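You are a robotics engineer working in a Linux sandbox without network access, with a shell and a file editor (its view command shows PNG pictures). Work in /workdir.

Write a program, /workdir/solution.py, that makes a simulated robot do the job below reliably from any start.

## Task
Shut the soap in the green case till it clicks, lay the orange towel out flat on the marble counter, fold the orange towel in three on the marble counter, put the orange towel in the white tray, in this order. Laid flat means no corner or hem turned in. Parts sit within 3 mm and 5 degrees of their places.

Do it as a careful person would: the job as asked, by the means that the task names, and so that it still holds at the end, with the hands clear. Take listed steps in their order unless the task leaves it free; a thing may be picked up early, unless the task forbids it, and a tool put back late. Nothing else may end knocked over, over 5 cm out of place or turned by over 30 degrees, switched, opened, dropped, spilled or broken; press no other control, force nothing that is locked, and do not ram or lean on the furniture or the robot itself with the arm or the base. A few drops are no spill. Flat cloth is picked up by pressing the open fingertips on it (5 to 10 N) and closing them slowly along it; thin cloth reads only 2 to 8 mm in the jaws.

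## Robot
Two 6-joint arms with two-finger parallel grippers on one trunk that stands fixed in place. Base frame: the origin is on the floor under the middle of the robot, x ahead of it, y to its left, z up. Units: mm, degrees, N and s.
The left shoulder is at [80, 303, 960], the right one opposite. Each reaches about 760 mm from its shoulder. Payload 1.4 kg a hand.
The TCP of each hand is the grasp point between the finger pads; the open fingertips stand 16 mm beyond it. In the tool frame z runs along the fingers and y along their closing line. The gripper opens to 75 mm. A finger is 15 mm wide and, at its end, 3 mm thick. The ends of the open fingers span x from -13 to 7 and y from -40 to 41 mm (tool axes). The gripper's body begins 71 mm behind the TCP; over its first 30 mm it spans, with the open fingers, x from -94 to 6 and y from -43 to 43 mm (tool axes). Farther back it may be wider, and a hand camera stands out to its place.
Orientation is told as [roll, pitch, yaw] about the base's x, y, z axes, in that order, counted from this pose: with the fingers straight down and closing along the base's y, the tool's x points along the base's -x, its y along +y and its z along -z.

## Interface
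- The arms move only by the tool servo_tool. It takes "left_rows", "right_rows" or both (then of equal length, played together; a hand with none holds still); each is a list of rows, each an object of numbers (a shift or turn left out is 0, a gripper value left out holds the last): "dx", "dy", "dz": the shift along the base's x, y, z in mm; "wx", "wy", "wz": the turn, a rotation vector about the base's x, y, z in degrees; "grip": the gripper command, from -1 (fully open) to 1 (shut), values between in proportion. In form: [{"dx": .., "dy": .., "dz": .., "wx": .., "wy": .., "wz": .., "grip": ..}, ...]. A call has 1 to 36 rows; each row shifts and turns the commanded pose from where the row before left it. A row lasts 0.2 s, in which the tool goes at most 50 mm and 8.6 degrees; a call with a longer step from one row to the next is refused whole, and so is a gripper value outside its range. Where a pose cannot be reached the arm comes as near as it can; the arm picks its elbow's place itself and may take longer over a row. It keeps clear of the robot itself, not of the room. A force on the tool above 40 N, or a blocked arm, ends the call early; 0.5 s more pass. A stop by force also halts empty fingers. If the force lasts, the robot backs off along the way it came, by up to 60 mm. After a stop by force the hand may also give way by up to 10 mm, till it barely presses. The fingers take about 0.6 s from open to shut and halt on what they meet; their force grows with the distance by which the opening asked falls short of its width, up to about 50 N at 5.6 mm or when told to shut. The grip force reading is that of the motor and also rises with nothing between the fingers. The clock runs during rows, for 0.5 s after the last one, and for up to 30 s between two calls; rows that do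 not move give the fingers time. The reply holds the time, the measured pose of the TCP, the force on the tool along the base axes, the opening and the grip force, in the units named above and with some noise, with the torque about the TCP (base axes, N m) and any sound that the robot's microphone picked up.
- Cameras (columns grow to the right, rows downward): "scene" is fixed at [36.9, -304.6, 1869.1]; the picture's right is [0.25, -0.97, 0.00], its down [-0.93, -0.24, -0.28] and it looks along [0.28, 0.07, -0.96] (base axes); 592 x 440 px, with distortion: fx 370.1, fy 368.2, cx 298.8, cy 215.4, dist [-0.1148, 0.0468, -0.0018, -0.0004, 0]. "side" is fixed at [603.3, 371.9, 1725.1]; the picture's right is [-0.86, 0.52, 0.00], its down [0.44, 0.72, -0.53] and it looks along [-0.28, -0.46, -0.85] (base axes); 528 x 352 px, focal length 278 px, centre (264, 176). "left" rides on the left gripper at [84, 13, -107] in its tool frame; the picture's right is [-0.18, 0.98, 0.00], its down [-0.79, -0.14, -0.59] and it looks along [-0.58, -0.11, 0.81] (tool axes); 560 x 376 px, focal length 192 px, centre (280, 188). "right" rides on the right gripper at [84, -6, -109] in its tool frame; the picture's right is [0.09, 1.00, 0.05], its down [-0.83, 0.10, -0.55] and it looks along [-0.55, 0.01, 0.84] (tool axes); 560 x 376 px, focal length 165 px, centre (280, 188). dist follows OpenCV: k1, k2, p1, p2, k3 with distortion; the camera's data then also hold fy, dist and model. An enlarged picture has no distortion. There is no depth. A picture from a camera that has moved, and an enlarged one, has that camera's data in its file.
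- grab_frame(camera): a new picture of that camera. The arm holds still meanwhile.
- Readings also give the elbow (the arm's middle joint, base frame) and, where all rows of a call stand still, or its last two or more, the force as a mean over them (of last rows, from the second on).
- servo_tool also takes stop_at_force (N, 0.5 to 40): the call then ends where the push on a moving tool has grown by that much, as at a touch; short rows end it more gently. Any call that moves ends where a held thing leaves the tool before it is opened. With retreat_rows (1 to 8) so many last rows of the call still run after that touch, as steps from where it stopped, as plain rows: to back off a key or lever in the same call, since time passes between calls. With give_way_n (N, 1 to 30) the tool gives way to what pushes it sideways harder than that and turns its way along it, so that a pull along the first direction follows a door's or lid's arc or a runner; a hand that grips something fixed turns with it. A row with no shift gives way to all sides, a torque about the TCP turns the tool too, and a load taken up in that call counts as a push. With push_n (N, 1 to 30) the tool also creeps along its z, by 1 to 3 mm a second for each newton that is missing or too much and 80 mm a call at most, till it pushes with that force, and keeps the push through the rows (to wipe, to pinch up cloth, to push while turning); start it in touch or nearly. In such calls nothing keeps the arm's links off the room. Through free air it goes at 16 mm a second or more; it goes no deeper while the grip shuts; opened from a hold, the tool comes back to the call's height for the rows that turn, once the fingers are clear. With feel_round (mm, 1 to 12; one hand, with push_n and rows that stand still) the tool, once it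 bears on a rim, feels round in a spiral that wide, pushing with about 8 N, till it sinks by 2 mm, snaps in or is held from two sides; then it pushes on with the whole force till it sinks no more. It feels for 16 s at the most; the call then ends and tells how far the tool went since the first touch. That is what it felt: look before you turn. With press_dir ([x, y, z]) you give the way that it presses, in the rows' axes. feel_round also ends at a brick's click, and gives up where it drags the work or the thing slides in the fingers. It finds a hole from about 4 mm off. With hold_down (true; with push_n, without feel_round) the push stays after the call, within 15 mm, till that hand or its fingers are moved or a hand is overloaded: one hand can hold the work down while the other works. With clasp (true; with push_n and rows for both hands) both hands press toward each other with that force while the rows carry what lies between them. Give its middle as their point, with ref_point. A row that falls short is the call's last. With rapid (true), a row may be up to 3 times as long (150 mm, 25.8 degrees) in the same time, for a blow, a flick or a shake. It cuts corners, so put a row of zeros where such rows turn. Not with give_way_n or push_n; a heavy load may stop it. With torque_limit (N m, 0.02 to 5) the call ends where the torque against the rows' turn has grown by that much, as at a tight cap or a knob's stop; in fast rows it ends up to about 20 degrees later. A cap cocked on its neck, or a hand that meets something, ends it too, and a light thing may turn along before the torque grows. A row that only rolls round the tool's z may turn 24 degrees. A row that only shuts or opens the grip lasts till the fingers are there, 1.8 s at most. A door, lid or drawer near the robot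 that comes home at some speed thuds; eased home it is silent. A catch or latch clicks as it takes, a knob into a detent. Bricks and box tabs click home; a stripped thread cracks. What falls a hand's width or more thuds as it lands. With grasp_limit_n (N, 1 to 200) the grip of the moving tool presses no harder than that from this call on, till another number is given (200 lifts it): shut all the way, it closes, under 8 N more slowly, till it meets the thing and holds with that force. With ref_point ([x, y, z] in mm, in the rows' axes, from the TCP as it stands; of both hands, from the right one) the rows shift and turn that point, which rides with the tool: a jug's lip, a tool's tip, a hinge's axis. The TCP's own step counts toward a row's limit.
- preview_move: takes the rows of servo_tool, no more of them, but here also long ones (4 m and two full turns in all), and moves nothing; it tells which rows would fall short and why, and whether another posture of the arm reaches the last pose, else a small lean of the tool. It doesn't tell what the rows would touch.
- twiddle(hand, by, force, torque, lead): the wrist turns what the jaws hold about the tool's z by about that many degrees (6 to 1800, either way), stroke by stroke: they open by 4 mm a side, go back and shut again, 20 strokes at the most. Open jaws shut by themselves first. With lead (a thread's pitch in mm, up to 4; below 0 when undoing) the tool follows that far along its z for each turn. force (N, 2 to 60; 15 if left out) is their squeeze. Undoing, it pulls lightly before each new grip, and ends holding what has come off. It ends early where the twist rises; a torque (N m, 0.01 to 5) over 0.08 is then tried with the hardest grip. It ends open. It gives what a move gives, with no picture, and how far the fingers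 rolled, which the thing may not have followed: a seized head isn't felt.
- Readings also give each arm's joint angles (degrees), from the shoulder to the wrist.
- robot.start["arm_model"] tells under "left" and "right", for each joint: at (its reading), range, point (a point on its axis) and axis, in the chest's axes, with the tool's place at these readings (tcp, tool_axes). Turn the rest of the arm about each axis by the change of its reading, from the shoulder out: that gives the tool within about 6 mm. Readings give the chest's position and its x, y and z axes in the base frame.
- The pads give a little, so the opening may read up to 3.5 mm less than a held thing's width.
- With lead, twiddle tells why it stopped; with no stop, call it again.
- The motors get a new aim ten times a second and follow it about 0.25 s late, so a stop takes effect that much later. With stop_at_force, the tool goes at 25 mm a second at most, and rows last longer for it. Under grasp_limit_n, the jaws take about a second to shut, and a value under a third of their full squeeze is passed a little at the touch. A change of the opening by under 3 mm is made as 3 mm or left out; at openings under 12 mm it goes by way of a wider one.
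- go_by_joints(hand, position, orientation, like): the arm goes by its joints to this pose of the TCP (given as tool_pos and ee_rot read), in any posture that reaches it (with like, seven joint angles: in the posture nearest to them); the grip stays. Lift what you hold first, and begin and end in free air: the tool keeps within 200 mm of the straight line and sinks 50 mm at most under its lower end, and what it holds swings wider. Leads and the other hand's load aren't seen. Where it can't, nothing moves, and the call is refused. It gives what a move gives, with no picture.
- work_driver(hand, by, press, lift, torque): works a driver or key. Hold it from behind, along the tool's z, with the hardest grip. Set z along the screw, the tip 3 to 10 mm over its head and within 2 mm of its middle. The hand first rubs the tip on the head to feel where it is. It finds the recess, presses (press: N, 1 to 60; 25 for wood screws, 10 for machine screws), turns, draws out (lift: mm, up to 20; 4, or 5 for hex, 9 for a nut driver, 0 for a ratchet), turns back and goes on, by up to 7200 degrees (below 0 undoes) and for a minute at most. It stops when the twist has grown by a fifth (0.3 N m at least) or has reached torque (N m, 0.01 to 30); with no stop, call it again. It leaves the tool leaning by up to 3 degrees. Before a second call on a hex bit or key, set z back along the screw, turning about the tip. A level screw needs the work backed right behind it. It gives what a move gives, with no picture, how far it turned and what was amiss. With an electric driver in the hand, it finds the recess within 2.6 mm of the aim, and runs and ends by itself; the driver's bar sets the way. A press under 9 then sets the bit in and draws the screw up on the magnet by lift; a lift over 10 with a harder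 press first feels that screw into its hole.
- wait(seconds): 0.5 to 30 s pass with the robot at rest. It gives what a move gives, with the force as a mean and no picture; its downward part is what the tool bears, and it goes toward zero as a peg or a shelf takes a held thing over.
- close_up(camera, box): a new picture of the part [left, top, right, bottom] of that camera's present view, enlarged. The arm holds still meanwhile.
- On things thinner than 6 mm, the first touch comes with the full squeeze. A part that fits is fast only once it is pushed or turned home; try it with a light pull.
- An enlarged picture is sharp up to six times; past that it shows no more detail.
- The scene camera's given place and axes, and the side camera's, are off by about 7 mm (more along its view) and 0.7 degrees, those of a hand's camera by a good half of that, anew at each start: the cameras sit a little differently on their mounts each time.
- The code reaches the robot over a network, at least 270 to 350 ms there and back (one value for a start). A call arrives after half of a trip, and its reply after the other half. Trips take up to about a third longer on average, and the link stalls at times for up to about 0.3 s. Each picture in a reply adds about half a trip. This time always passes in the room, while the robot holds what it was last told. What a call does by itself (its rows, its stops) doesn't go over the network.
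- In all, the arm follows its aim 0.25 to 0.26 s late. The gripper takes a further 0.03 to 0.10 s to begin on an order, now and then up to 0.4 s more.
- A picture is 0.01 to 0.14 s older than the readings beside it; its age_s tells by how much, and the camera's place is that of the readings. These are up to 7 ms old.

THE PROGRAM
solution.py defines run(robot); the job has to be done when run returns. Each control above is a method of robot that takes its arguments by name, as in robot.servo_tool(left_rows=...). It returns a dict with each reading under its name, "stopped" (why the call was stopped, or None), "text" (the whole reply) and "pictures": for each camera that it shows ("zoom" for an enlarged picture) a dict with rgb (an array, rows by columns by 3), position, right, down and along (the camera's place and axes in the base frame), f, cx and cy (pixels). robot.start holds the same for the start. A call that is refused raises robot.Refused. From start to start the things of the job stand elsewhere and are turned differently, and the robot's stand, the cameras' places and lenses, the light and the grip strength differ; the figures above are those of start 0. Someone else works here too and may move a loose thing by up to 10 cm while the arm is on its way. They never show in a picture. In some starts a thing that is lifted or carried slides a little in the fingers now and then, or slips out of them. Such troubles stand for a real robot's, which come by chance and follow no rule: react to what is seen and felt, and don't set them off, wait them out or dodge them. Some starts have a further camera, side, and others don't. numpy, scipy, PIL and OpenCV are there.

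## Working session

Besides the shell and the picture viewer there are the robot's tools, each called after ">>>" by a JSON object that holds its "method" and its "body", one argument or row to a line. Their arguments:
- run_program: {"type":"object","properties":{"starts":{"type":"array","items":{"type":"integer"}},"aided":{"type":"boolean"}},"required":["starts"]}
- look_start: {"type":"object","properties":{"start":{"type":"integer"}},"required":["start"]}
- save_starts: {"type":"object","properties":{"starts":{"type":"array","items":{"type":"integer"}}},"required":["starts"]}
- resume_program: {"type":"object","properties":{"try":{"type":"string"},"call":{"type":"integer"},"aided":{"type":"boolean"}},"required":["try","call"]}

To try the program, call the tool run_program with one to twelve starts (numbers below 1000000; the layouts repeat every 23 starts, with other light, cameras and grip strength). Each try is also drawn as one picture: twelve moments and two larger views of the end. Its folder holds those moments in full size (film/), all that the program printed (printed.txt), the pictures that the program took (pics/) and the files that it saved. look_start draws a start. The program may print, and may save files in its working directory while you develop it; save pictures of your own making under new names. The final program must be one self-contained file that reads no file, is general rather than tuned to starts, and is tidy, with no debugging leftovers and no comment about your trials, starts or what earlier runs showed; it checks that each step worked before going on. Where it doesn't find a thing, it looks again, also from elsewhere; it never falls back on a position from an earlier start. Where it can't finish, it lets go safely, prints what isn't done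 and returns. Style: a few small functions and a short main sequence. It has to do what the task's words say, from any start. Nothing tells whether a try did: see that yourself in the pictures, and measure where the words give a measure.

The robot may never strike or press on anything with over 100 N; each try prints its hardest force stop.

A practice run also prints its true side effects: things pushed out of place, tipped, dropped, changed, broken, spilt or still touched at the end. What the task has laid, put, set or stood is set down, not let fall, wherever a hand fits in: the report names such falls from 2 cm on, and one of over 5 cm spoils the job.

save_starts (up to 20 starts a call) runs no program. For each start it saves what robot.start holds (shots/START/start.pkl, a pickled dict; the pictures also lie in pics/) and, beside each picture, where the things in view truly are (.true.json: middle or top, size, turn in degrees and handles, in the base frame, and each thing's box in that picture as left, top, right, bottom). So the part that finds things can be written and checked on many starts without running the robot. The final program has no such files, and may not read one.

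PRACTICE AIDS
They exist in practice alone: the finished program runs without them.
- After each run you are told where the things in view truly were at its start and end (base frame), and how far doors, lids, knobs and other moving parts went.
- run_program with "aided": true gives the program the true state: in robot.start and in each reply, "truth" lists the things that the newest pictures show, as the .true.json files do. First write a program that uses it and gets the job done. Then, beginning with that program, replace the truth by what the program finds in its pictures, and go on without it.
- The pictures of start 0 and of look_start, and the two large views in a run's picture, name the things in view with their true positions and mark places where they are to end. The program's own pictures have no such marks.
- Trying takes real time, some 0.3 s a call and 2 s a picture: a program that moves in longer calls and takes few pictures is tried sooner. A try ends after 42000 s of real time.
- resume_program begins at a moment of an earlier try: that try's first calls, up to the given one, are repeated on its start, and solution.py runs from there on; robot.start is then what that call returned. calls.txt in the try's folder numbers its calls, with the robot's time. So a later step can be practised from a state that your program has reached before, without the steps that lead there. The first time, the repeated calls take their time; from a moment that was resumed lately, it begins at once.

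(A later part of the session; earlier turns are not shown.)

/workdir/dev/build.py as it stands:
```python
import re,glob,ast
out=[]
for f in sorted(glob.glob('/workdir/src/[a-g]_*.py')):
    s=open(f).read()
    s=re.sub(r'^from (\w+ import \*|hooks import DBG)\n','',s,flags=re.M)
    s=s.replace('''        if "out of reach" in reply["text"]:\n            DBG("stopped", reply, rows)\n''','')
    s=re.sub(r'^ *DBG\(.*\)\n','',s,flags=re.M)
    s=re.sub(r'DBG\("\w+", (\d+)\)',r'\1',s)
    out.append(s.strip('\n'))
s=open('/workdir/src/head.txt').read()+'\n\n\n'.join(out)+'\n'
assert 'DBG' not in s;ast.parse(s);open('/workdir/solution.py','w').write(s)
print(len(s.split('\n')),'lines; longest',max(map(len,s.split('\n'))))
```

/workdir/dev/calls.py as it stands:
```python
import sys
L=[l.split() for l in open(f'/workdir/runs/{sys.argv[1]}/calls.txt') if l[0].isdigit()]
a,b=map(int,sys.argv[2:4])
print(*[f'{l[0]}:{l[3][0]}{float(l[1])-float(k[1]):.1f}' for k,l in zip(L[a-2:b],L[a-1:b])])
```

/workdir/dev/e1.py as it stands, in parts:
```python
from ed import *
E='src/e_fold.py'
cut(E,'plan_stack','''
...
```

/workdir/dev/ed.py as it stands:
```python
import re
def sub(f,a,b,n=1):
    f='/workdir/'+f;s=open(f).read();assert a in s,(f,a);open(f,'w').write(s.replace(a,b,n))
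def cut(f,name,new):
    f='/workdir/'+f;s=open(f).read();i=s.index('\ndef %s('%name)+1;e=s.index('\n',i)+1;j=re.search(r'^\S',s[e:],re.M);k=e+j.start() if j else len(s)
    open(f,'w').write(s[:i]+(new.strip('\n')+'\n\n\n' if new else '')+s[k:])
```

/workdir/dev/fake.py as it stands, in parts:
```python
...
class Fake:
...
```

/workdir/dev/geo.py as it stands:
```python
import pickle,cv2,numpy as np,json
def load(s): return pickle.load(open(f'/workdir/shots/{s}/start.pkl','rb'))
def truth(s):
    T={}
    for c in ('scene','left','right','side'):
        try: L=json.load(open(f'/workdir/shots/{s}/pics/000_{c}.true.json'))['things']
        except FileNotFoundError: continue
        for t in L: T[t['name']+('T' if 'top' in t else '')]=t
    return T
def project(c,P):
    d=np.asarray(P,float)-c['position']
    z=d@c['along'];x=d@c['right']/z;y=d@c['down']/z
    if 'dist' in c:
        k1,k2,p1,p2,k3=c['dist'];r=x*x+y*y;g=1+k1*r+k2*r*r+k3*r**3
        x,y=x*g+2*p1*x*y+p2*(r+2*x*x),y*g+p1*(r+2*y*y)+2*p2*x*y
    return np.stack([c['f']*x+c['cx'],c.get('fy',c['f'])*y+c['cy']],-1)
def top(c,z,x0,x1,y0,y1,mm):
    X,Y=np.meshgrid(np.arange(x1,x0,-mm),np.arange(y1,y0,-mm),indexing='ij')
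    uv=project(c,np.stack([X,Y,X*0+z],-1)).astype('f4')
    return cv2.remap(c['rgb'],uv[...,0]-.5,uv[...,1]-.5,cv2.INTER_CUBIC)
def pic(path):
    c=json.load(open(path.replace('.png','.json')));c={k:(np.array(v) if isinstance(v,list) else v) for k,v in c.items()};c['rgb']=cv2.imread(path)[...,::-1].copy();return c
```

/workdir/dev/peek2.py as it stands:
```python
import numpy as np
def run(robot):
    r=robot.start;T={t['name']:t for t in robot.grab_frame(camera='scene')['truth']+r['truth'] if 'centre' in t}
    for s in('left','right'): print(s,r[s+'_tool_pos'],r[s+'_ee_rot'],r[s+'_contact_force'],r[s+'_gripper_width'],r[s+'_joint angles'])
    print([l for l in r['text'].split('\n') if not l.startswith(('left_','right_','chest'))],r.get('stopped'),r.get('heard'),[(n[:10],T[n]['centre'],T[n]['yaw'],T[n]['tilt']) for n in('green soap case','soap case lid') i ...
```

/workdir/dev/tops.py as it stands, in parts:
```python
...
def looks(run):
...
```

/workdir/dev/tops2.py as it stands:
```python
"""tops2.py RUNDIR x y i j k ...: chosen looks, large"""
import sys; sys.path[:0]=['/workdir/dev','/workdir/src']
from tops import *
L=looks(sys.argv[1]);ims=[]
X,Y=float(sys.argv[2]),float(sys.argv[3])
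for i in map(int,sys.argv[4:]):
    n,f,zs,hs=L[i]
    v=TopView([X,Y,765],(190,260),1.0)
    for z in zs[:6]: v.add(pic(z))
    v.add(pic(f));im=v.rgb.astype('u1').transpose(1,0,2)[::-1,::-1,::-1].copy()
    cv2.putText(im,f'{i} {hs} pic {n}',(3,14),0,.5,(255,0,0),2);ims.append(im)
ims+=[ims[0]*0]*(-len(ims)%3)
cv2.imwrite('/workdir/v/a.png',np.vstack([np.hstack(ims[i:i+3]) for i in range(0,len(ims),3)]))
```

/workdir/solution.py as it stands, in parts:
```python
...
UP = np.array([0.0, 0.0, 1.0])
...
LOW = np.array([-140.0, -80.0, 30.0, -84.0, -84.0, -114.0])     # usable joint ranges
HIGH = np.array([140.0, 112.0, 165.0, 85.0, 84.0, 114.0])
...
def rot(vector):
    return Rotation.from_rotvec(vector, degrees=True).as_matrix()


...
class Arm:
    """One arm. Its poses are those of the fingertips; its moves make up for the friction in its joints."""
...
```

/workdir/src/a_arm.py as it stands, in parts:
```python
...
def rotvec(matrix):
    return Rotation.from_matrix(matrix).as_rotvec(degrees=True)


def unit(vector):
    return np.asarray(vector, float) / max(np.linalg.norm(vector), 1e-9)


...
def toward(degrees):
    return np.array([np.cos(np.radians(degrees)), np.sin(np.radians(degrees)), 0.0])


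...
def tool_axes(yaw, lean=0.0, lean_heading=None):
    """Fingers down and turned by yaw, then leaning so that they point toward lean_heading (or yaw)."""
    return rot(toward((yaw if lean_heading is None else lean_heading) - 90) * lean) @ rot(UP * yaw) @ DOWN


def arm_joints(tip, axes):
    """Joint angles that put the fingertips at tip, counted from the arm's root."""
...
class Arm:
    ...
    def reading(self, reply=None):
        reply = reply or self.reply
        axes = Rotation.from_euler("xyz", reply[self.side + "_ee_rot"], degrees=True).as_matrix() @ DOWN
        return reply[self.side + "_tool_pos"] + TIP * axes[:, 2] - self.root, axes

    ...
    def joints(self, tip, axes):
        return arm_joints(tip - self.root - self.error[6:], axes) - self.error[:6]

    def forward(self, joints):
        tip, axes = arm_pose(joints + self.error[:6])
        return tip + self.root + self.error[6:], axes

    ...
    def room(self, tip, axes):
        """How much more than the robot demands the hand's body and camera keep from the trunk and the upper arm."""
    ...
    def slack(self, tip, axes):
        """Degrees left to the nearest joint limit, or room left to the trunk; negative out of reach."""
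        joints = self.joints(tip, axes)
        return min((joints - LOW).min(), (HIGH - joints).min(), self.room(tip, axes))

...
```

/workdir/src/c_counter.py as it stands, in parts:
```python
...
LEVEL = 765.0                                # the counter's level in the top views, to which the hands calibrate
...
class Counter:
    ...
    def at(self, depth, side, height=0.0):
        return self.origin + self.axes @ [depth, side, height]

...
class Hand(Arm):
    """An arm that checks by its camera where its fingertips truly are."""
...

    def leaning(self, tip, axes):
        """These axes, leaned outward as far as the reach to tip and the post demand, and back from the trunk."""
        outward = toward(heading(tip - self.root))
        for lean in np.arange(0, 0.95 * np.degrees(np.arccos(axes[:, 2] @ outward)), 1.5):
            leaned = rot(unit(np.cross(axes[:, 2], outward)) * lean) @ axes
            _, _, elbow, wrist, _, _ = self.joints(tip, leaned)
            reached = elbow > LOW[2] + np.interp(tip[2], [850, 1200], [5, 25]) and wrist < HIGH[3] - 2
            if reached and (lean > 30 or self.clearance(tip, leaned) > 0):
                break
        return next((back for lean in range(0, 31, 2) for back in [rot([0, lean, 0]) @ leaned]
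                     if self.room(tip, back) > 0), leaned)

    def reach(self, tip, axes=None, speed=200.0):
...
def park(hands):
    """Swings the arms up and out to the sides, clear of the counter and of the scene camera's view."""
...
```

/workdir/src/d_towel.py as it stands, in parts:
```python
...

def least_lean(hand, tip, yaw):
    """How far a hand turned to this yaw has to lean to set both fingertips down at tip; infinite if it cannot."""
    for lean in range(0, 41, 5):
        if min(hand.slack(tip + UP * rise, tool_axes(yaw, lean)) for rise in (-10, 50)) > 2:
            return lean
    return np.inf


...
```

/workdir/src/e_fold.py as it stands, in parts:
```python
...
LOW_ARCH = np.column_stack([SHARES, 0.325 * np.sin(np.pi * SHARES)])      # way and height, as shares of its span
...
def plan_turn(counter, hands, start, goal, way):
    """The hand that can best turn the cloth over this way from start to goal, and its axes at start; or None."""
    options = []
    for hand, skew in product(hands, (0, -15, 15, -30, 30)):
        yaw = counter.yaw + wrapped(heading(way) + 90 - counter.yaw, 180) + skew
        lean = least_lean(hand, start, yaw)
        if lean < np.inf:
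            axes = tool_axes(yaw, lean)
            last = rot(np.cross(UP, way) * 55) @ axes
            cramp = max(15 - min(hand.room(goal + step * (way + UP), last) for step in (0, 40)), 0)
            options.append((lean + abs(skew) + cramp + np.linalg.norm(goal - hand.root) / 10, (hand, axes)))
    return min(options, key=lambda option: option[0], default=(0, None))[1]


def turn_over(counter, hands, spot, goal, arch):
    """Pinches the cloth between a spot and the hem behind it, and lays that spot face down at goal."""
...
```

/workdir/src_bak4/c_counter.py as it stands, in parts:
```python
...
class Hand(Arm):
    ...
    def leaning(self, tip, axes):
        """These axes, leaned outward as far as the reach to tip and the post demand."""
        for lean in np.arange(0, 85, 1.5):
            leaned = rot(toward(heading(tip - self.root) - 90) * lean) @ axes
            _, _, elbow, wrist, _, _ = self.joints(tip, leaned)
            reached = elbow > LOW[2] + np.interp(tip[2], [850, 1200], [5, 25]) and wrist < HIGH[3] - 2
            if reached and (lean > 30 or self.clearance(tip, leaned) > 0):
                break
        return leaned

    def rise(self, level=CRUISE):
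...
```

```bash
cd /workdir/dev && python calls.py 111_start171 238 266;python calls.py 111_start171 472 495; cp peek2.py ../solution.py; sed -n 20,80p hooks.py; cat x_fold.py; cat fake.py | head -50
```

```text
238:s7.0 239:s2.0 240:s4.7 241:s3.8 242:s4.4 243:s2.3 244:s1.6 245:s6.6 246:g0.3 247:c0.6 248:c0.5 249:c0.4 250:c0.5 251:s4.3 252:g0.3 253:s1.5 254:s1.2 255:s1.7 256:s6.8 257:s6.2 258:g0.3 259:s1.7 260:s1.2 261:s1.4 262:s3.3 263:s1.6 264:s4.4 265:s1.1 266:s1.0
472:c0.5 473:c0.5 474:c0.5 475:s8.1 476:g0.3 477:s1.5 478:s1.2 479:s1.5 480:s7.6 481:s8.0 482:s2.7 483:g0.3 484:s1.5 485:s1.2 486:s1.4 487:s1.9 488:s7.6 489:s1.8 490:s4.4 491:s1.0 492:s1.1 493:s1.0 494:s1.2 495:s1.0
        print('LOOK d%d'%dbg._n[0],v.towel.sum(),*([t['lies_open'],t['top_z'],C.local(S['oc']).astype(int).tolist()] if t else []))
        S.setdefault('open',[]).append(t and t['lies_open']);S['t']=t
        pickle.dump((v.rgb.astype('u1'),v.origin,C.origin,C.yaw,t),open('look%02d.pkl'%S['n'],'wb'))
def wrap(fn):
    def run(robot):
        S['robot']=robot;out=sys.stdout;sys.stdout=open('log.txt','w',buffering=1);msg=''
        if robot.start['time_s']>1:
            st=dict(robot.wait(seconds=.5));st['pictures']={c:robot.grab_frame(camera=c)['pictures'][c] for c in ('scene','left','right','side')};robot.start=st
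        try: fn(robot)
        except Exception as e: traceback.print_exc(file=sys.stdout);msg=repr(e)
        sys.stdout=out;print(S.get('open'),S.get('say',''),msg)
    return run
_DBG=DBG
def DBG(what,*a):
    if what=='fit':
        import cv2
        cam,guess,cover,ch,px,edges,seen,scale,share=a;im=cam['rgb'].copy();n={22:'soap',18:'case',20:'lid'}[guess.shape.size[2]]
        for p,s,e in zip(px,seen,edges): cv2.circle(im,tuple((p*16).astype(int)),8,(255,255,0) if s and np.linalg.norm(p-e)<1.2*scale else (255,0,0),-1,cv2.LINE_AA,4)
        S['fit']=im;S['edges']=edges[seen&(np.linalg.norm(px-edges,axis=1)<2*scale)];S['scale']=scale;S['ch']=ch;S['share']=share
        if 'robot' in S:
            print(' ',n,'%.0f %.0f %d%% t%d %d'%(*ch[:3],np.hypot(*ch[3:5]),100*share),end=';');dbg._n[0]+=1;cv2.imwrite('d%02d.png'%dbg._n[0],im[...,::-1])
            pickle.dump((cam,guess.shape.size,guess.foot,guess.axes,cover and (cover.shape.size,cover.foot,cover.axes)),open('ref%02d.pkl'%dbg._n[0],'wb'))
        return
    if what=='parts':
        C,v,parts,board=a;S['C']=C;T=dbg.things(S['robot'].grab_frame(camera='scene'));S['n']+=1
        import cv2;from f_soap import surface
        pickle.dump((v.rgb.astype('u1'),v.origin,C.origin,C.yaw,T),open('parts%02d.pkl'%S['n'],'wb'))
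        import copy;v=copy.copy(v);v.rgb=v.rgb.copy()
        for p in filter(None,[board,*parts.values()]): cv2.polylines(v.rgb,[cv2.convexHull(v.pixel(p.foot+surface(p.shape)@p.axes.T).round().astype('i4'))],True,{22:(255,0,0),18:(0,0,255),20:(255,0,255),6:(0,0,0)}[p.shape.size[2]],1)
        dbg.draw(v,'parts');return
    if what=='inspect':
        import cv2;from a_arm import rotvec
        h,p,q,sh=a;print('  i',{22:'soap',18:'case',20:'lid'}.get(p.shape.size[2]),(q.foot-p.foot)[:2].round(),round(sh,2),end=' ');dbg._n[0]+=1;cv2.imwrite('d%02d.png'%dbg._n[0],S['fit'][...,::-1])
        pickle.dump((S['cam'],h.pose(),p.shape.size,p.foot,p.axes),open('fit%02d.pkl'%dbg._n[0],'wb'));return
    if what=='joints':
        from a_arm import arm_joints,rotvec
        h=a[0];q=arm_joints(*h.reading());p,R=h.forward(q);W=np.r_[h.reply[h.side+'_contact_force'],h.reply[h.side+'_torque']]
        tau=np.array([np.r_[(h.forward(q+d)[0]-p)*.0573,rotvec(h.forward(q+d)[1]@R.T)]@W for d in np.eye(6)]);print('  dq',q-arm_joints(*h.sent),'tau',tau);return
    if what=='path': return S.get('path',a[0])
    if what=='rounds': return S.get('rounds',3)
    if what=='look':
        from d_towel import cloth_corners,rectangle,ripple
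        C=S['C']=a[0];v=C.view
        if S.get('v') is v: return
        S['v']=v;r=S['robot'].grab_frame(camera='scene');t=dbg.things(r).get('orange towel');S['n']+=1
        dbg.draw(v,'%s'%(t and t['lies_open']),cloth_corners(v));S['oc']=t and np.array(t['own_corners']);s=rectangle(C)
        print('\nLOOK d%d'%dbg._n[0],'%ds %.2f %dx%d g%d r%.2f'%(max(h.reply['time_s'] for h in C.hands),len(v.cloth)/93600,*s[2:],ripple(v)),*([t['lies_open'],C.local(S['oc']).astype(int).tolist()] if t else []))
        S.setdefault('open',[]).append(round(len(v.cloth)/93600,2))
        pickle.dump((v.rgb.astype('u1'),v.origin,C.origin,C.yaw,t),open('look%02d.pkl'%S['n'],'wb'));return
    if what=='true' and a[1]=='slid' and S.get('v'): return print('slid',a[0].pose()[0]-a[0].goal[0])
    if what=='tries': return S.get('tries',45)
    if what=='sight': print(*a,file=open('sight.txt','a'));return len(a)==1 and print('ns',end=' ')
    if what=='near':
        import cv2;from f_soap import placed,raised,CASE
        h,p=a;tip,ax=h.pose();c=raised(p,-13);cam=h.picture((placed(c)-tip)@ax,30);dbg._n[0]+=1;cv2.imwrite('d%02d.png'%dbg._n[0],cam['rgb'][...,::-1])
        pickle.dump((cam,h.pose(),c.shape.size,c.foot,c.axes),open('near%02d.pkl'%dbg._n[0],'wb'));return
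    if what=='offset': return a[0]._replace(foot=a[0].foot+a[0].axes@S.get('offset',[0,0,0])) if a[1].size[2]==20 else a[0]
    if what=='true':
        from a_arm import rot,UP,wrapped
        h=a[0];r=S['robot'].grab_frame(camera=h.side);T=dbg.things(r);c=T.get('green soap case') or S.get('case');S['case']=c
        print('  ',a[1],dbg.extra(h.reply) or '',end=' ');sg=1 if not c or rot(UP*(c['yaw']+90))[:,0]@h.goal[1][:,0]<0 else np.array([-1,-1,1])
from h_base import *
import d_towel,e_fold
def snap(C,tag,P,mm=150,cams=('scene',)):
    for cam in cams:
        if cam in C.robot.start['pictures']:
            r=dbg.zoom(C.robot,P,mm,cam);im=r['pictures']['zoom']['rgb'].copy();cv2.putText(im,tag,(5,25),0,.9,(0,0,255),2);S['k']=S.get('k',0)+1;cv2.imwrite('s%02d.png'%S['k'],im[...,::-1])
def where(C,hs,tag=''):
    t=dbg.things(C.robot.grab_frame(camera='scene')).get('orange towel')
    print('  ',tag,*[C.local(h.pose()[0]).astype(int) for h in hs],'|',*(C.local(np.array(t['own_corners'])).astype(int) if t else []))
def second(C,turn=-90,bare=LENGTH/3+17,height=35):
    view=C.view;way,away=toward(C.yaw+turn),toward(C.yaw)
    near, far = farthest(view, way - away), farthest(view, way + away)
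    way, away = toward(heading(far - near) + turn), unit(far - near)
    loose = towel_end(view, farthest(view, -way))
    return loose.place + 42 * toward(loose.inward), far - (bare + 42) * way - 26 * away + height * UP
def over(counter, hands, spot, goal,arc=.65,steps=1,past=0,out=0):
    way, radius = toward(heading(goal - spot)), np.linalg.norm(goal - spot) / 2
    options = [(least_lean(hand, spot - 22 * way, yaw) + abs(skew) + np.linalg.norm(goal - hand.root) / 10, hand, yaw)
               for hand, skew in product(hands, (0, -15, 15, -30, 30))
               for yaw in [counter.yaw + wrapped(heading(way) + 90 - counter.yaw, 180) + skew]]
    flaw, hand, yaw = min(options, key=lambda option: option[0]);print('spot',counter.local(spot),'goal',counter.local(goal))
    axes, shares = tool_axes(yaw, least_lean(hand, spot - 22 * way, yaw)), np.arange(1, 21) / 20
    poise(counter, hand, spot - 22 * way, axes, 46)
    press(hand, spot - 22 * way)
    rows = hand.line(hand.goal[0] + 22 * way, speed=20)
    hand.play([row | grip_row(width) for row, width in zip(rows, np.linspace(40, 0, len(rows)))] + [grip_row(0)])
    DBG("shut", hand)
    tips = [spot + np.sin(np.pi*share/2)**2 * (goal - spot) + arc * radius * np.sin(np.pi * share) * UP for share in shares]
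    postures = [hand.joints(tip, hand.leaning(tip, rot(np.cross(UP, way) * 55 * share) @ rot(UP*past*np.sin(np.pi*share)) @ axes))
                for tip, share in zip(tips, shares)]
    mid=counter.at(120,counter.local((spot+goal)/2)[1])
    for part in np.array_split(postures,steps):
        if steps>1: where(counter,[hand]);S.get("snap") and snap(counter,"",mid)
        hand.play(hand.through(part))
    if steps>1: where(counter,[hand]);S.get("snap") and snap(counter,"",mid)
    hand.play([grip_row(36)] + hand.line(hand.goal[0] + 40 * way + 40 * UP, speed=100))
    carry([hand], [hand.goal[0] + 50 * UP])
def spread2(counter, plans, toward_robot):
    hands = [plan.hand for plan in plans]
    lifted = all(pinch(counter, plan) for plan in plans) and carry(hands, [hand.goal[0] + 100 * UP for hand in hands])
    half = lifted and stretch(counter, plans)
    if half:
        where(counter,hands,'taut');snap(counter,'taut',counter.at(100,counter.middle,120),260,('side',))
        sides = min(counter.middle, counter.end - 65 - half) + np.array([half, -half])
        stations = list(zip(*[sweep(counter, hand, side, toward_robot) for hand, side in zip(hands, sides)]))
        if toward_robot and S.get('way'): stations=[[counter.at(counter.far+d,s,h) for s in sides] for d,h in S['way']]
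        carry(hands, *stations[:2]);where(counter,hands,'start');snap(counter,'start',counter.at(200,counter.middle,120),260,('side',))
        if carry(hands, *stations[2:], speed=200):
            carry(hands, [tip - 18 * UP for tip in stations[-1]], speed=60)
            let_go(hands)
            return stations[-1]
    return put_down(counter, hands)
def near_sweep(C,H):
    cs=[c for c in cloth_corners(C.view)];pair=[min(cs,key=lambda c:C.local(c.place)@[1,-s,0]) for s in(1,-1)]
    p=plan_pair(C,H,pair,45)
    if p: spread2(C,p,True)
    C.look();DBG('look',C)
PATHS={'old':([(-5,260),(-5,225)],[(-65,185),(-190,50),(-220,20)],200),
'old+':([(-5,260),(-5,225)],[(-75,190),(-200,65),(-235,20)],200),
'shal':([(0,260),(0,240)],[(-100,195),(-185,100),(-235,20)],110),
'd205':([(0,260),(0,210)],[(-110,197),(-190,100),(-235,20)],150),
'd190':([(0,260),(0,195)],[(-135,185),(-200,95),(-235,20)],150),
'd220':([(0,260),(0,225)],[(-85,208),(-180,115),(-235,20)],150)}
def paths(C,H,names,reps=1):
    cs=cloth_corners(C.view);pair=[min(cs,key=lambda c:C.local(c.place)@[1,-s,0]) for s in(1,-1)]
    plans=plan_pair(C,H,pair,45)
    if not(plans and all(pinch(C,p) for p in plans) and carry(H,[h.goal[0]+100*UP for h in H])): return put_down(C,H)
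    half=stretch(C,plans)
    if not half: return put_down(C,H)
    sides=min(C.middle,C.end-65-half)+np.array([half,-half])
    for i,name in enumerate(names*reps):
        a,b,v=PATHS[name];st=lambda w:[[C.at(C.far+d,s,h) for s in sides] for d,h in w]
        if i: carry(H,*st([(-190,130),(-110,250),(-90,275)]));H[0].play([{}]*4)
        carry(H,*st(a));z=[int(C.local(h.pose()[0])[2]) for h in H]
        if not carry(H,*st(b),speed=v): return put_down(C,H)
        t=dbg.things(C.robot.grab_frame(camera='side' if 'side' in C.robot.start['pictures'] else 'scene')).get('orange towel') or dbg.things(C.robot.grab_frame(camera='right')).get('orange towel')
        print('P',name,z,t['lies_open'],np.sort(C.local(np.array(t['own_corners']))[:,0]-C.far)[2:].astype(int),round(t['top_z']-765));snap(C,name,C.at(140,C.middle,0),230,('side',))
    carry(H,[h.goal[0]-18*UP for h in H],speed=60);let_go(H);C.look();DBG('look',C)
def film(C,H,ways):
    cs=cloth_corners(C.view);pair=[min(cs,key=lambda c:C.local(c.place)@[1,-s,0]) for s in(1,-1)]
    plans=plan_pair(C,H,pair,45)
    if not(plans and all(pinch(C,p) for p in plans) and carry(H,[h.goal[0]+100*UP for h in H])): return put_down(C,H)
    half=stretch(C,plans);print('half',half)
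    sides=min(C.middle,C.end-65-half)+np.array([half,-half])
    for d,h,s in ways:
        carry(H,[C.at(C.far+d,y,h) for y in sides]);where(C,H,'%d,%d'%(d,h))
        if s: snap(C,'%d,%d'%(d,h),C.at(170,C.middle,60),240,('side',))
for z in(195,180,165,150): PATHS['z%d'%z]=([(-5,260),(-5,z)],[(-120,z-30),(-185,85),(-220,20)],150)
PATHS['f180']=([(-5,260),(-5,180)],[(-120,150),(-185,85),(-220,20)],240)
PATHS['up']=([(-5,260),(-5,170)],[(-60,150),(-125,165),(-185,95),(-220,20)],150)
for d,z,e in((35,165,220),(35,150,220),(50,165,220),(50,150,230),(35,175,230)): PATHS['%d/%d/%d'%(d,z,e)]=([(-d,260),(-d,z)],[(-115-d*.6,z-30),(30-e,80),(-e,20)],170)
PATHS['sw']=([(-15,260),(-15,225)],[(-50,160),(-140,130),(-190,80),(-220,20)],240)
N=[]
for dz in(20,-20,0):
  for k,w in dict(a=[(-50,160),(-140,130)],b=[(-75,160),(-150,125)],c=[(-35,183),(-75,158),(-160,118)],d=[(-25,178),(-68,156),(-155,120)]).items():
    N.append('%s%+d'%(k,dz));PATHS[N[-1]]=([(-15,260+dz),(-15,225+dz)],[(d,z+dz) for d,z in w]+[(-190,80+dz/2),(-220,20)],245)
import sys,glob,time; sys.path[:0]=['/workdir/dev','/workdir/src']
import hooks;hooks.DBG=lambda w,*a:(a[0] if w in('tries','rounds') else print(*a) if w=='say' and V else None)
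V=0
from g_main import *
from geo import load,truth,pic
np.set_printoptions(suppress=True,precision=1)
class Fake:
    def __init__(s,n,c): s.start=load(n);s.c=c;s.r=dict(s.start,stopped=None,text='');s.n=0
    def grab_frame(s,camera): return {'pictures':{camera:s.c if camera=='scene' else s.start['pictures'][camera]}}
    def close_up(s,camera,box): return {'pictures':{'zoom':s.grab_frame(camera)['pictures'][camera]}}
    def servo_tool(s,**k):
        s.r=dict(s.r)
        for h in('left','right'):
            for r in k.get(h+'_rows',[]):
                s.r[h+'_tool_pos']=np.add(s.r[h+'_tool_pos'],[r.get('d'+a,0) for a in 'xyz']);s.n+=1
                s.r[h+'_ee_rot']=(Rotation.from_rotvec([r.get('w'+a,0) for a in 'xyz'],degrees=True)*Rotation.from_euler('xyz',s.r[h+'_ee_rot'],degrees=True)).as_euler('xyz',degrees=True)
                if 'grip' in r: s.r[h+'_gripper_width']=max(8,37.5*(1-r['grip']))
        return s.r
def scenes():
    out={}
    for f in sorted(glob.glob('/workdir/runs/*_start*/pics/00[2-4]_scene.png')):
        if int(f[14:17])>=14 and int(f[14:17]) not in(30,31,32,33,34,35,49,50): out[int(f.split('start')[1].split('/')[0])]=f
    return {s:pic(f) for s,f in out.items()}
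def make(s,c):
    R=Fake(s,c);H=Hand(R,'left'),Hand(R,'right');return Counter(R,H),H
if __name__=='__main__':
  for s,c in scenes().items():
    T=truth(s);C,H=make(s,c);m,y=find_tray(C);tr=T['white trayT']
    sh=Oblong(C.at(125,C.middle-10),C.yaw,245,135,5);p=plan_stack(H,sh,m,y);q=p or plan_stack(H,sh,C.at(130,C.end-85),C.yaw);r=p or plan_stack(H,sh._replace(middle=C.at(130,C.end-85)),m,y)
    print(s,(m-tr['top']).round(),round(y-tr['yaw']),round(C.far),*[x and (x.hand.side[0],x.lean,round(x.turn)) for x in ((p,) if p else (q,r))],end=' | ')
  hooks.DBG=None;C.look();print(open_further(C,H,[],True),put_down(C,H))
```

```bash
cd /workdir/dev && cat > lookcalls.py <<'EOF'
"""lookcalls.py RUNDIR i j ...: call numbers of looks"""
import sys; sys.path[:0]=['/workdir/dev','/workdir/src']
from tops import *
run=sys.argv[1]
L=[l.split() for l in open(f'/workdir/runs/{run}/calls.txt') if l[0].isdigit()]
ns=sorted({int(f.split('/')[-1].split('_')[0]) for f in glob.glob(f'/workdir/runs/{run}/pics/*.png')})[1:]
m=dict(zip(ns,[l for l in L if l[3]!='servo_tool']))
K=looks(run)
for i in map(int,sys.argv[2:]): print(i,m[K[i][0]][:2])
EOF
python lookcalls.py 111_start171 6 7 8 9 17 18 32
```

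```text
6 ['193', '370.7']
7 ['209', '394.0']
8 ['223', '420.6']
9 ['228', '423.1']
17 ['433', '832.6']
18 ['447', '859.4']
32 ['782', '1562.1']
```

```bash
cd /workdir/dev && python calls.py 111_start171 209 228; python calls.py 111_start171 433 450
```

```text
209:g0.3 210:c0.6 211:c0.5 212:c0.5 213:c0.5 214:s4.5 215:g0.3 216:s1.6 217:s1.4 218:s2.2 219:s4.8 220:s1.9 221:s2.0 222:s5.4 223:g0.4 224:c0.5 225:c0.5 226:c0.5 227:c0.4 228:g0.6
433:g0.3 434:c0.6 435:c0.5 436:c0.5 437:c0.4 438:s4.6 439:g0.3 440:s1.7 441:s1.4 442:s2.3 443:s4.9 444:s1.8 445:s2.0 446:s5.5 447:g0.3 448:c0.5 449:c0.5 450:c0.5
```

>>> {"method": "resume_program", "body": {
  "try": "111_start171",
  "call": 219,
  "aided": true
}}

```text
start 171: the program ran to its end; ended at 412 s after 1 calls; force stops 0; side effects: wash towel is still touched; picture: runs/112_start171/film.png
truly, at the start (base frame, mm): green soap case middle [316.0, 538.0, 785.0], turned 24.0 degrees; small soap cake middle [242.0, 503.0, 787.0], turned 130.0 degrees; soap case lid middle [419.0, 570.0, 786.0], turned -162.0 degrees; orange towel middle [363.0, 24.0, 789.0], its own corners [[331.0, 117.0, 773.0], [440.0, 19.0, 773.0], [519.0, -5.0, 777.0], [242.0, -48.0, 775.0]], 34% lying open; marble counter top [321.0, 595.0, 770.0], turned -83.0 degrees; white tray top [317.0, 771.0, 774.0], turned 7.0 degrees; soap board middle [336.0, 564.0, 773.0], turned 4.0 degrees; grey face flannel middle [402.0, -185.0, 776.0], its own corners [[509.0, -212.0, 773.0], [508.0, -211.0, 779.0], [313.0, -243.0, 779.0], [313.0, -247.0, 773.0]], 55% lying open; medicine cup middle [528.0, 86.0, 790.0], turned 7.0 degrees; white tray middle [317.0, 771.0, 783.0], turned 7.0 degrees; water thermometer middle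 [549.0, -92.0, 777.0], turned -83.0 degrees; crusher lever middle [535.0, 543.0, 914.0], turned to 80.0 degrees (shut 0.0, open 80.0); medicine cup middle [598.0, 94.0, 790.0], turned 7.0 degrees; tablet counting tray middle [498.0, 247.0, 775.0], turned -136.0 degrees; saline bottle cap middle [663.0, -39.0, 864.0], turned -83.0 degrees; saline bottle middle [663.0, -39.0, 819.0], turned -83.0 degrees
truly, at the end (base frame, mm): green soap case middle [321.0, 529.0, 785.0], turned 25.0 degrees; small soap cake middle [321.0, 529.0, 792.0], turned 25.0 degrees; soap case lid middle [321.0, 529.0, 798.0], turned -155.0 degrees; orange towel middle [312.0, 107.0, 776.0], its own corners [[294.0, 283.0, 773.0], [483.0, -22.0, 774.0], [251.0, -81.0, 773.0], [217.0, 126.0, 788.0]], 74% lying open; marble counter top [321.0, 595.0, 770.0], turned -83.0 degrees; white tray top [317.0, 771.0, 774.0], turned 7.0 degrees; medicine cup middle [528.0, 86.0, 790.0], turned 7.0 degrees; tablet counting tray middle [498.0, 247.0, 775.0], turned -136.0 degrees; grey face flannel middle [402.0, -185.0, 776.0], its own corners [[509.0, -212.0, 773.0], [508.0, -211.0, 779.0], [313.0, -243.0, 779.0], [313.0, -247.0, 773.0]], 55% lying open; medicine cup middle [598.0, 94.0, 790.0], turned 7.0 degrees; top hearing drawer middle [377.0, 385.0, 588.0], slid to 0.0 (shut 0.0, open 380.0); water thermometer middle [549.0, -92.0, 777.0], turned -83.0 degrees; main top cupboard door middle [271.0, -59.0, 419.0], turned to 0.0 degrees (shut 0.0, open 100.0); saturday lid middle [637.0, 175.0, 794.0], turned to -0.0 degrees (shut 0.0, open 115.0); friday lid middle [634.0, 203.0, 794.0], turned to -0.0 degrees (shut 0.0, open 115.0); thursday lid middle [630.0, 231.0, 794.0], turned to -0.0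 degrees (shut 0.0, open 115.0)
truly, parts that move: crusher lever turns from 0 (shut) to 80 (open) degrees: 80 at the start, 80 to 80 on the way, 80 at the end; top hearing drawer slides from 0 (shut) to 380 (open) mm: 0 at the start, 0 to 0 on the way, 0 at the end; sunday lid turns from 0 (shut) to 115 (open) degrees: -0 at the start, -0 to -0 on the way, -0 at the end; monday lid turns from 0 (shut) to 115 (open) degrees: -0 at the start, -0 to -0 on the way, -0 at the end; tuesday lid turns from 0 (shut) to 115 (open) degrees: -0 at the start, -0 to -0 on the way, -0 at the end; wednesday lid turns from 0 (shut) to 115 (open) degrees: -0 at the start, -0 to -0 on the way, -0 at the end; thursday lid turns from 0 (shut) to 115 (open) degrees: -0 at the start, -0 to -0 on the way, -0 at the end; friday lid turns from 0 (shut) to 115 (open) degrees: -0 at the start, -0 to -0 on the way, -0 at the end
left [229.8, 98.6, 796.4] [47.6, -1.0, 14.2] [-3.3, 7.4, 2.6] 4.0 [52.2, 56.1, 0.0, 83.0, 85.9, 107.9, 74.3]
right [123.4, -539.8, 1021.4] [-0.4, -5.5, -74.8] [2.3, -3.9, 2.2] 58.3 [-74.9, -0.1, 0.0, 94.5, 80.0, 90.4, 0.0]
['time_s: 410.9', "left joints allow a turn about the tool's z of: [120.0, 0.0]"] None None [('green soap', [321.0, 529.0, 785.0], 25.0, 0), ('soap case ', [321.0, 529.0, 798.0], -155.0, 0)]
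```

```bash
cd /workdir/dev && cp ../build_111.py ../solution.py && cat > t110.py <<'EOF'
from fake import *
for lay in range(23):
    print(lay,*[(np.int32(truth(s)['marble counterT']['top'][:2]).tolist(),round(truth(s)['marble counterT']['yaw']+90)) for s in range(lay,60,23) if 'marble counterT' in truth(s)])
EOF
python t110.py; grep -n "def truth" -A12 geo.py
```

```text
0 ([494, -35], -4) ([494, -35], -4) ([494, -35], -4)
1 ([404, 146], 6) ([393, 246], 6) ([503, 157], 6)
2 ([416, 264], 3) ([516, 269], 3) ([569, 222], 3)
3 ([392, -6], 3) ([581, 205], 3) ([392, -6], 3)
4 ([431, 62], 6) ([530, 71], 6) ([376, 106], 6)
5 ([483, 144], -2) ([483, 144], -2) ([483, 144], -2)
6 ([528, 223], 3) ([535, 73], 3) ([528, 223], 3)
7 ([462, 152], -2) ([505, -99], -2) ([411, 104], -2)
8 ([472, 219], 7) ([429, 163], 7) ([472, 219], 7)
9 ([424, 113], 5) ([424, 113], 5) ([424, 113], 5)
10 ([388, 452], 7) ([388, 452], 7) ([388, 452], 7)
11 ([395, 137], -3) ([395, 137], -3) ([395, 137], -3)
12 ([498, 184], 6) ([443, 229], 6) ([543, 238], 6)
13 ([415, 237], 4) ([468, 190], 4) ([468, 190], 4)
14 ([445, 215], 6) ([445, 214], 5)
15 ([582, 95], 2) ([534, 44], 2)
16 ([385, 164], 3) ([385, 164], 3)
17 ([422, 266], 4) ([629, 181], 4)
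18 ([502, 227], -3) ([555, 274], -3)
19 ([437, 149], 5) ([383, 194], 5)
20 ([394, 114], -4) ([394, 114], -4)
21 ([413, 610], 1) ([472, 261], 1)
22 ([550, 270], -6) ([579, 66], -6)
3:def truth(s):
4-    T={}
5-    for c in ('scene','left','right','side'):
6-        try: L=json.load(open(f'/workdir/shots/{s}/pics/000_{c}.true.json'))['things']
7-        except FileNotFoundError: continue
8-        for t in L: T[t['name']+('T' if 'top' in t else '')]=t
9-    return T
10-def project(c,P):
11-    d=np.asarray(P,float)-c['position']
12-    z=d@c['along'];x=d@c['right']/z;y=d@c['down']/z
13-    if 'dist' in c:
14-        k1,k2,p1,p2,k3=c['dist'];r=x*x+y*y;g=1+k1*r+k2*r*r+k3*r**3
15-        x,y=x*g+2*p1*x*y+p2*(r+2*x*x),y*g+p1*(r+2*y*y)+2*p2*x*y
```

```bash
cd /workdir/dev && cat > t111.py <<'EOF'
from fake import *
import e_fold,collections
class Cn(Counter):
    def __init__(s,o,yaw): s.origin,s.yaw,s.axes,s.chart=np.array(o,float),yaw,rot(UP*yaw),None
Hand.sight=lambda s,c:True
def trial(edge,ymid,yaw,turn,bare,height,wide,cy):
    R=Fake(0,None);H=Hand(R,'left'),Hand(R,'right');park(H)
    C=Cn([edge+abs(np.tan(np.radians(yaw)))*396,0,LEVEL],yaw)
    corner=C.at(-10,ymid+cy);way,away=toward(yaw+turn),toward(yaw)
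    spot=corner+40*way+18*away;goal=corner+(wide-bare-50)*way+5*away+height*UP
    log=[]
    old=Arm.through
    def th(s,p):
        p=list(p)
        if len(p)==20: log.append((s,[s.forward(np.clip(q,LOW,HIGH)) for q in p]))
        return old(s,p)
    Arm.through=th
    ok=turn_over(C,H,spot,goal,LOW_ARCH);Arm.through=old
    if not log: return '  --  '
    h,P=log[-1];tips=spot+LOW_ARCH@[goal-spot,np.linalg.norm(goal-spot)*UP]
    err=max(np.linalg.norm(p[0]-t) for p,t in zip(P,tips));room=min(h.room(*p) for p in P)
    roll=np.degrees(np.arcsin(-P[-1][1][:,2]@way))
    return '%s%2d/%2d%s'%(h.side[0],err,roll,'!' if room<-2 else ' ')
for name,a in(('first',(-90,147,35,390,195)),('second',(90,4,45,263,-195))):
  print(name)
  for edge in(180,200,230):
    for yaw in(-7,0,7):
        print(edge,'%2d'%yaw,*[trial(edge,y,yaw,*a) for y in range(-550,201,50)])
EOF
time python t111.py
```

```text
first
180 -7   --     --     --     --   r 0/54! r 0/54! r 0/54! r 0/54! r 0/52  r 0/53  r 0/53  r 0/54  l 0/41  l 0/50  l 0/54  l 0/54 
180  0   --     --     --     --     --     --     --     --     --     --     --     --     --     --     --     --  
180  7 r 0/37  r 0/44  r 0/51  r 0/54  r 0/54  r 0/54  r 0/54  r 0/54  r 0/54  r 0/54  r 0/58    --     --     --     --     --  
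200 -7   --   r 0/51  r 0/54  r 0/53  r 0/51  r 0/52  r 0/53  r 0/51  r 0/53  r 1/54  r 0/54  l 0/36  l 0/43  l 0/50  l 0/54  l 0/54 
200  0   --     --     --     --     --     --     --     --     --     --     --     --     --     --     --     --  
200  7 r 0/36  r 0/43  r 0/50  r 0/54  r 0/54  r 0/54  r 0/54  r 0/54  r 0/54  r 0/54  r 0/54  r 0/54  l22/36! l29/43!   --   l 0/54 
230 -7 r 0/43  r 0/51  r 0/54  r 0/54  r 0/54  r 0/54  r 0/54  r 0/53  r 0/53  r 0/54  r 0/54  l 0/36  l 0/43  l 0/50  l 0/54  l 0/54 
230  0 r 0/40  r 0/48  r 0/54  r 0/54  r 0/54  r 0/54  r 0/54  r 0/54  r 0/54  r 0/54  r 0/54  r 0/54  l 0/40  l 0/47  l 0/54  l 0/54 
230  7 r 0/36  r 0/42  r 0/49  r 0/54  r 0/54  r 0/54  r 0/54  r 0/54  r 0/54  r 0/54  r 0/54  l 0/29  l 0/37  l 0/43  l 0/51  l 0/54 
second
180 -7 r14/57  r11/54! r 0/54! r 0/54! r 0/54! r 0/54!   --     --     --     --     --     --   l 0/57  l 0/54  l 0/54  l 0/54 
180  0 r34/56  r40/55! r 0/54! r 0/54! r 0/54! r 0/54!   --     --     --     --     --     --     --     --     --     --  
180  7 r 0/54  r 0/54  r 0/54  r 0/54  r 0/54  r 0/54  r 0/54  r 0/54  r 0/54  r 0/47  r 0/39  r 0/31  l 0/54  l 0/53  l 0/54! l 0/54!
200 -7 r 0/55  r 0/57  r 0/57  r 0/56  r 0/55  r 0/55  r 0/55  r 0/54    --   r13/41! r13/34  l 0/54  l 0/54  l 0/54  l 0/54  l 0/54 
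200  0 r 7/55  r 0/54  r 0/54! r 0/54! r 0/54! r 0/54! r 0/54!   --     --     --     --     --     --     --     --     --  
200  7 r 0/52  r 0/54  r 0/54  r 0/54  r 0/54  r 0/54  r 0/54  r 0/54  r 0/53  r 0/47  r 0/41  r 0/33  l 0/54  l 0/54  l 0/52  l 0/51 
230 -7 r 0/54  r 0/55  r 0/55  r 0/55  r 0/54  r 0/54  r 0/54  r 0/54  r 0/47  r 0/41  r 0/34  r 0/26  l 0/54  l 0/54  l 0/54  l 0/54 
230  0 r 0/54  r 0/54  r 0/54  r 0/54  r 0/54  r 0/54  r 0/54  r 0/54  r 0/52  r 0/45  r 0/36  l 0/54  l 0/54  l 0/54  l 0/54  l 0/54 
230  7 r 0/50  r 0/54  r 0/54  r 0/54  r 0/54  r 0/54  r 0/54  r 0/54  r 0/52  r 0/47  r 0/40  r 0/34  l 0/54  l 0/54  l 0/54  l 0/54 
real	0m13.342s
user	0m13.214s
sys	0m0.180s
```

```bash
cd /workdir/dev && cat > t112.py <<'EOF'
from fake import *
R=Fake(0,None);h=Hand(R,'left')
r={'left_tool_pos':np.array([229.8,98.6,796.4]),'left_ee_rot':[47.6,-1,14.2]}
t,a=h.reading(r);print(arm_joints(t,a),t+h.root,h.room(t+h.root,a))
for x in(190,200,210,220):
  for y in(300,150,0):
    print(x,y,[int(min(h.slack(np.array([x,y,765.+d]),tool_axes(0,l)) for d in(-10,50))) for l in(0,-5,-10,-15,-20,-25,-30)],h.joints(np.array([x,y,765.]),tool_axes(0,-15)))
EOF
python t112.py
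```

```text
[-52.2  56.   83.   85.8  17.9  74.3] [227.1 110.1 785.6] -8.891733289339157
190 300 [-57, -44, -31, -20, -9, 0, 7] [  0.   17.6 142.7  34.7  -0.   -0. ]
190 150 [-15, -9, -3, 2, 7, 12, 14] [-34.3  24.  131.9  36.5  -8.4  33.4]
190 0 [-15, -9, -3, 2, 7, 12, 14] [-53.8  39.7 103.5  45.8 -12.1  52.8]
200 300 [-48, -34, -22, -11, -1, 6, 14] [  0.   19.1 140.3  35.6  -0.   -0. ]
200 150 [-5, 0, 6, 12, 17, 21, 24] [-33.1  25.3 129.8  37.6  -8.1  32.2]
200 0 [-5, 0, 6, 12, 17, 21, 16] [-52.6  40.8 101.5  46.9 -11.9  51.6]
210 300 [-38, -25, -13, -2, 6, 14, 20] [  0.   20.7 137.8  36.5  -0.   -0. ]
210 150 [0, 8, 16, 21, 27, 27, 23] [-32.   26.6 127.5  38.7  -7.9  31.2]
210 0 [0, 8, 16, 21, 24, 19, 15] [-51.4  41.9  99.4  48.2 -11.7  50.4]
220 300 [-28, -15, -4, 5, 14, 21, 23] [  0.   22.2 135.3  37.5  -0.   -0. ]
220 150 [0, 9, 19, 29, 30, 25, 21] [-31.   27.9 125.2  39.8  -7.7  30.1]
220 0 [0, 9, 19, 26, 22, 18, 13] [-50.2  43.1  97.3  49.4 -11.5  49.3]
```

```bash
cd /workdir/dev && python - <<'EOF'
from ed import *
import os
os.chdir('/workdir')
sub('src/c_counter.py', '''            leaned = rot(unit(np.cross(axes[:, 2], outward)) * lean) @ axes
            _, _, elbow''', '''            leaned = self.leaning_back(tip, rot(unit(np.cross(axes[:, 2], outward)) * lean) @ axes)
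            _, _, elbow''')
sub('src/c_counter.py', '''        return next((back for lean in range(0, 31, 2) for back in [rot([0, lean, 0]) @ leaned]
                     if self.room(tip, back) > 0), leaned)
''', '''        return leaned
''')
sub('src/c_counter.py', '''    def leaning(self, tip, axes):
''', '''    def leaning_back(self, tip, axes):
        leaned = (rot([0, lean, 0]) @ axes for lean in range(0, 31, 2))
        return next((back for back in leaned if self.room(tip, back) > 0), axes)

    def leaning(self, tip, axes):
''')
sub('src/d_towel.py', '''def least_lean(hand, tip, yaw):''', '''def least_lean(hand, tip, yaw, backward=0):''')
sub('src/d_towel.py', '''    for lean in range(0, 41, 5):
        if min(hand.slack(tip + UP * rise''', '''    for lean in (*range(0, 41, 5), *range(-5, -backward - 1, -5)):
        if min(hand.slack(tip + UP * rise''')
sub('src/e_fold.py', '''least_lean(hand, start, yaw)''', '''least_lean(hand, start, yaw, 30)''')
sub('src/e_fold.py', '''(lean + abs(skew) + cramp''', '''(abs(lean) + abs(skew) + cramp''')
EOF
python - <<'EOF'
import re
s=open('/workdir/dev/t111.py').read()
s=s.replace("""    return '%s%2d/%2d%s'%(h.side[0],err,roll,'!' if room<-2 else ' ')""","""    low=min((p[0]+p[1]@[x,y,-87])[2] for p in P for x in(-94,6) for y in(-43,43))-LEVEL
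    jump=max(np.linalg.norm(rotvec(a[1]@b[1].T)) for a,b in zip(P,P[1:]))
    return '%s%2d/%2d/%2d%s'%(h.side[0],err,roll,low,'!' if room<-2 else 'j' if jump>12 else ' ')""").replace("'  --  '","'    --    '").replace('range(-550,201,50)','range(-500,201,70)').replace('(180,200,230)','(185,205,230)')
open('/workdir/dev/t111.py','w').write(s)
EOF
time python t111.py
```

```text
first
185 -7 r 0/46/52  r 0/55/44  r 0/55/43! r 0/55/28! r 0/54/49! r 0/53/34  r 0/53/34  r 0/54/30  l 0/44/53  l 0/54/32  l 0/54/30 
185  0 r 0/40/46  r 0/52/31  r 0/54/ 0! r 0/54/ 0! r 0/54/ 0! r 0/54/ 0! r 0/54/ 0! r 0/54/ 0! l 0/40/59! l 0/34/21  l 0/54/14!
185  7 r 0/44/58  r 0/53/51  r 0/54/49  r 0/54/49  r 0/54/30  r 0/54/30  r 0/56/24  r 0/56/24  l 0/38/66  l 0/44/55  l 0/55/27 
205 -7 r 0/47/56  r 0/55/44  r 0/52/24  r 0/53/36j r 0/52/21  r 0/53/34  r 0/54/30  r 0/54/30  l 0/44/51  l 0/54/32  l 0/54/30 
205  0 r 0/45/60  r 0/54/39  r 0/55/34  r 0/55/28  r 0/55/25  r 0/55/25  r 0/55/25  r 0/55/25  l 0/36/57  l 0/48/47  l 0/55/25 
205  7 r 0/43/58  r 0/52/51  r 0/54/49  r 0/54/49  r 0/54/49  r 0/54/49  r 0/54/30  r 0/54/30  l 0/38/66  l 0/46/60  l 0/56/24 
230 -7 r 0/50/56  r 0/54/49  r 0/54/49  r 0/54/30  r 0/53/36  r 0/53/39  r 0/54/30  l 0/35/67  l 0/45/50  l 0/53/34  l 0/54/49 
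230  0 r 0/47/59  r 0/54/49  r 0/54/49  r 0/54/30  r 0/54/31  r 0/54/31  r 0/54/30  r 0/54/30  l 0/42/59  l 0/51/37  l 0/54/30 
230  7 r 0/42/58  r 0/51/51  r 0/54/49  r 0/54/49  r 0/54/49  r 0/54/49  r 0/54/49  r 0/52/37  l 0/37/70  l 0/47/60  l 0/54/30 
second
185 -7 r 2/54/46! r 0/54/59! r 0/54/39! r 0/56/32j r 0/53/44  r 0/44/58  r 0/38/78  r 0/28/87  l 0/55/54  l 0/55/56  l 0/54/59 
185  0 r31/55/44! r 0/54/59! r 0/54/59! r 0/54/59! r 0/53/36! r 0/34/31  r 0/24/50  r 0/29/68! l 0/53/36! l 0/53/36! l 0/53/29!
185  7 r 0/54/59  r 0/54/59  r 0/54/40  r 0/54/40  r 0/54/40  r 0/53/44  r 0/44/63  r 0/33/86  l 0/54/51  l 0/53/46  l 0/54/51!
205 -7 r 0/56/28  r 0/57/25  r 0/55/45j r 0/54/40  r 0/54/40  r 0/45/68  r 0/38/80  r 0/28/87  l 0/54/59  l 0/54/59  l 0/54/59 
205  0 r 0/54/44  r 0/54/35! r 0/54/32! r 0/54/32j r 0/55/41  r 0/48/60  r 0/37/68  r 0/25/87  l 0/55/41  l 0/53/44  l 0/55/29 
205  7 r 0/54/59  r 0/54/59  r 0/54/59  r 0/54/59  r 0/54/40  r 0/53/44  r 0/45/62  r 0/35/75  l 0/54/40  l 0/54/51  l 0/51/26 
230 -7 r 0/55/45  r 0/55/49  r 0/54/40  r 0/54/40  r 0/54/40  r 0/47/68  r 0/37/79  r 0/27/85  l 0/54/59  l 0/54/59  l 0/54/59 
230  0 r 0/54/50  r 0/54/41  r 0/54/40  r 0/54/40  r 0/54/40  r 0/52/47  r 0/41/71  r 0/31/86  l 0/54/40  l 0/54/50  l 0/54/49 
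230  7 r 0/54/59  r 0/54/59  r 0/54/59  r 0/54/59  r 0/54/59  r 0/52/62  r 0/43/71  r 0/36/73  l 0/54/40  l 0/54/54  l 0/54/51 
real	0m13.904s
user	0m13.621s
sys	0m0.215s
```

```bash
cd /workdir && python dev/build.py && cp solution.py build_113.py && cd dev && python keys.py 111_start172 111_start173 111_start174 111_start175 111_start176
```

```text
1773 lines; longest 120
```

View /workdir/v/a.png

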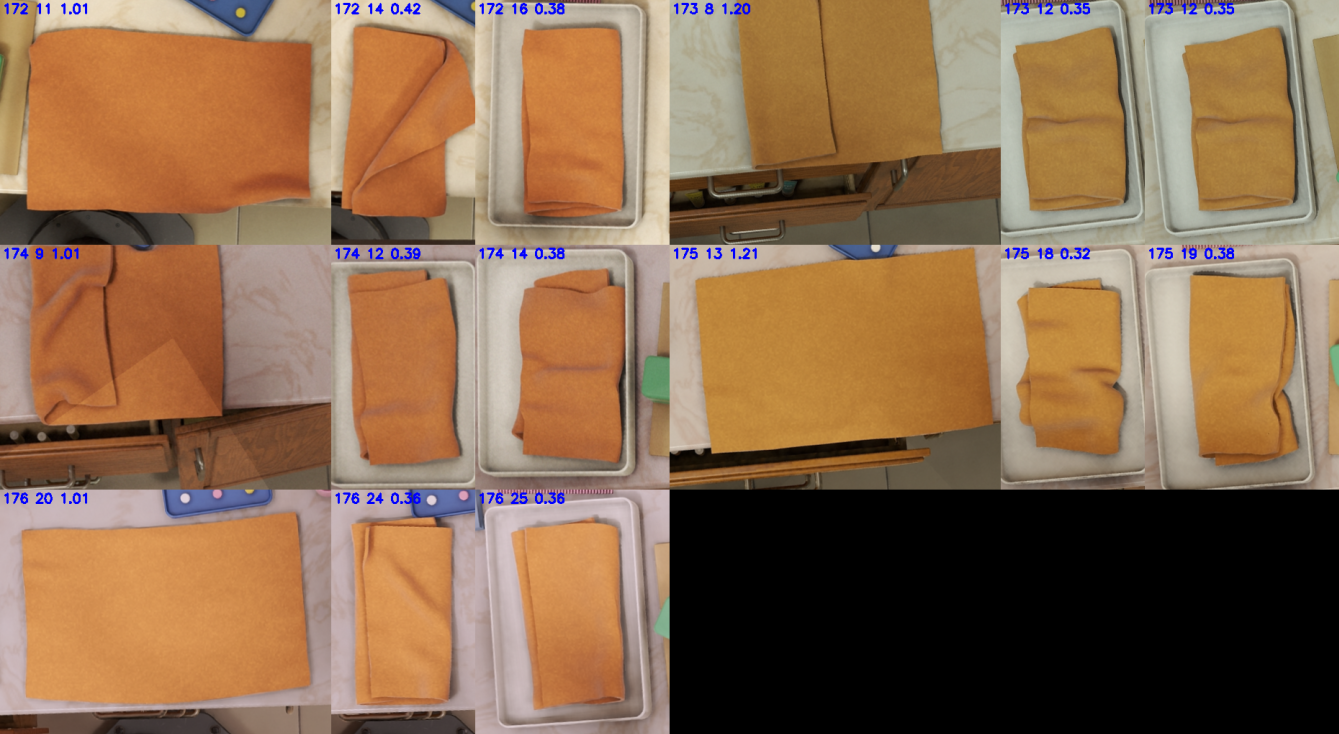

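```bash
cd /workdir/dev && python tops2.py 111_start172 350 -180 11 && cp ../v/a.png ../v/b1.png && python tops2.py 111_start173 520 -200 6 && cp ../v/a.png ../v/b2.png && python tops2.py 111_start174 470 -110 7 && python - <<'EOF'
import cv2,numpy as np
cv2.imwrite('/workdir/v/a.png',np.hstack([cv2.imread(f'/workdir/v/{n}.png')[:,:520] for n in('b1','b2','a')]))
EOF
```

```text
(no output)
```

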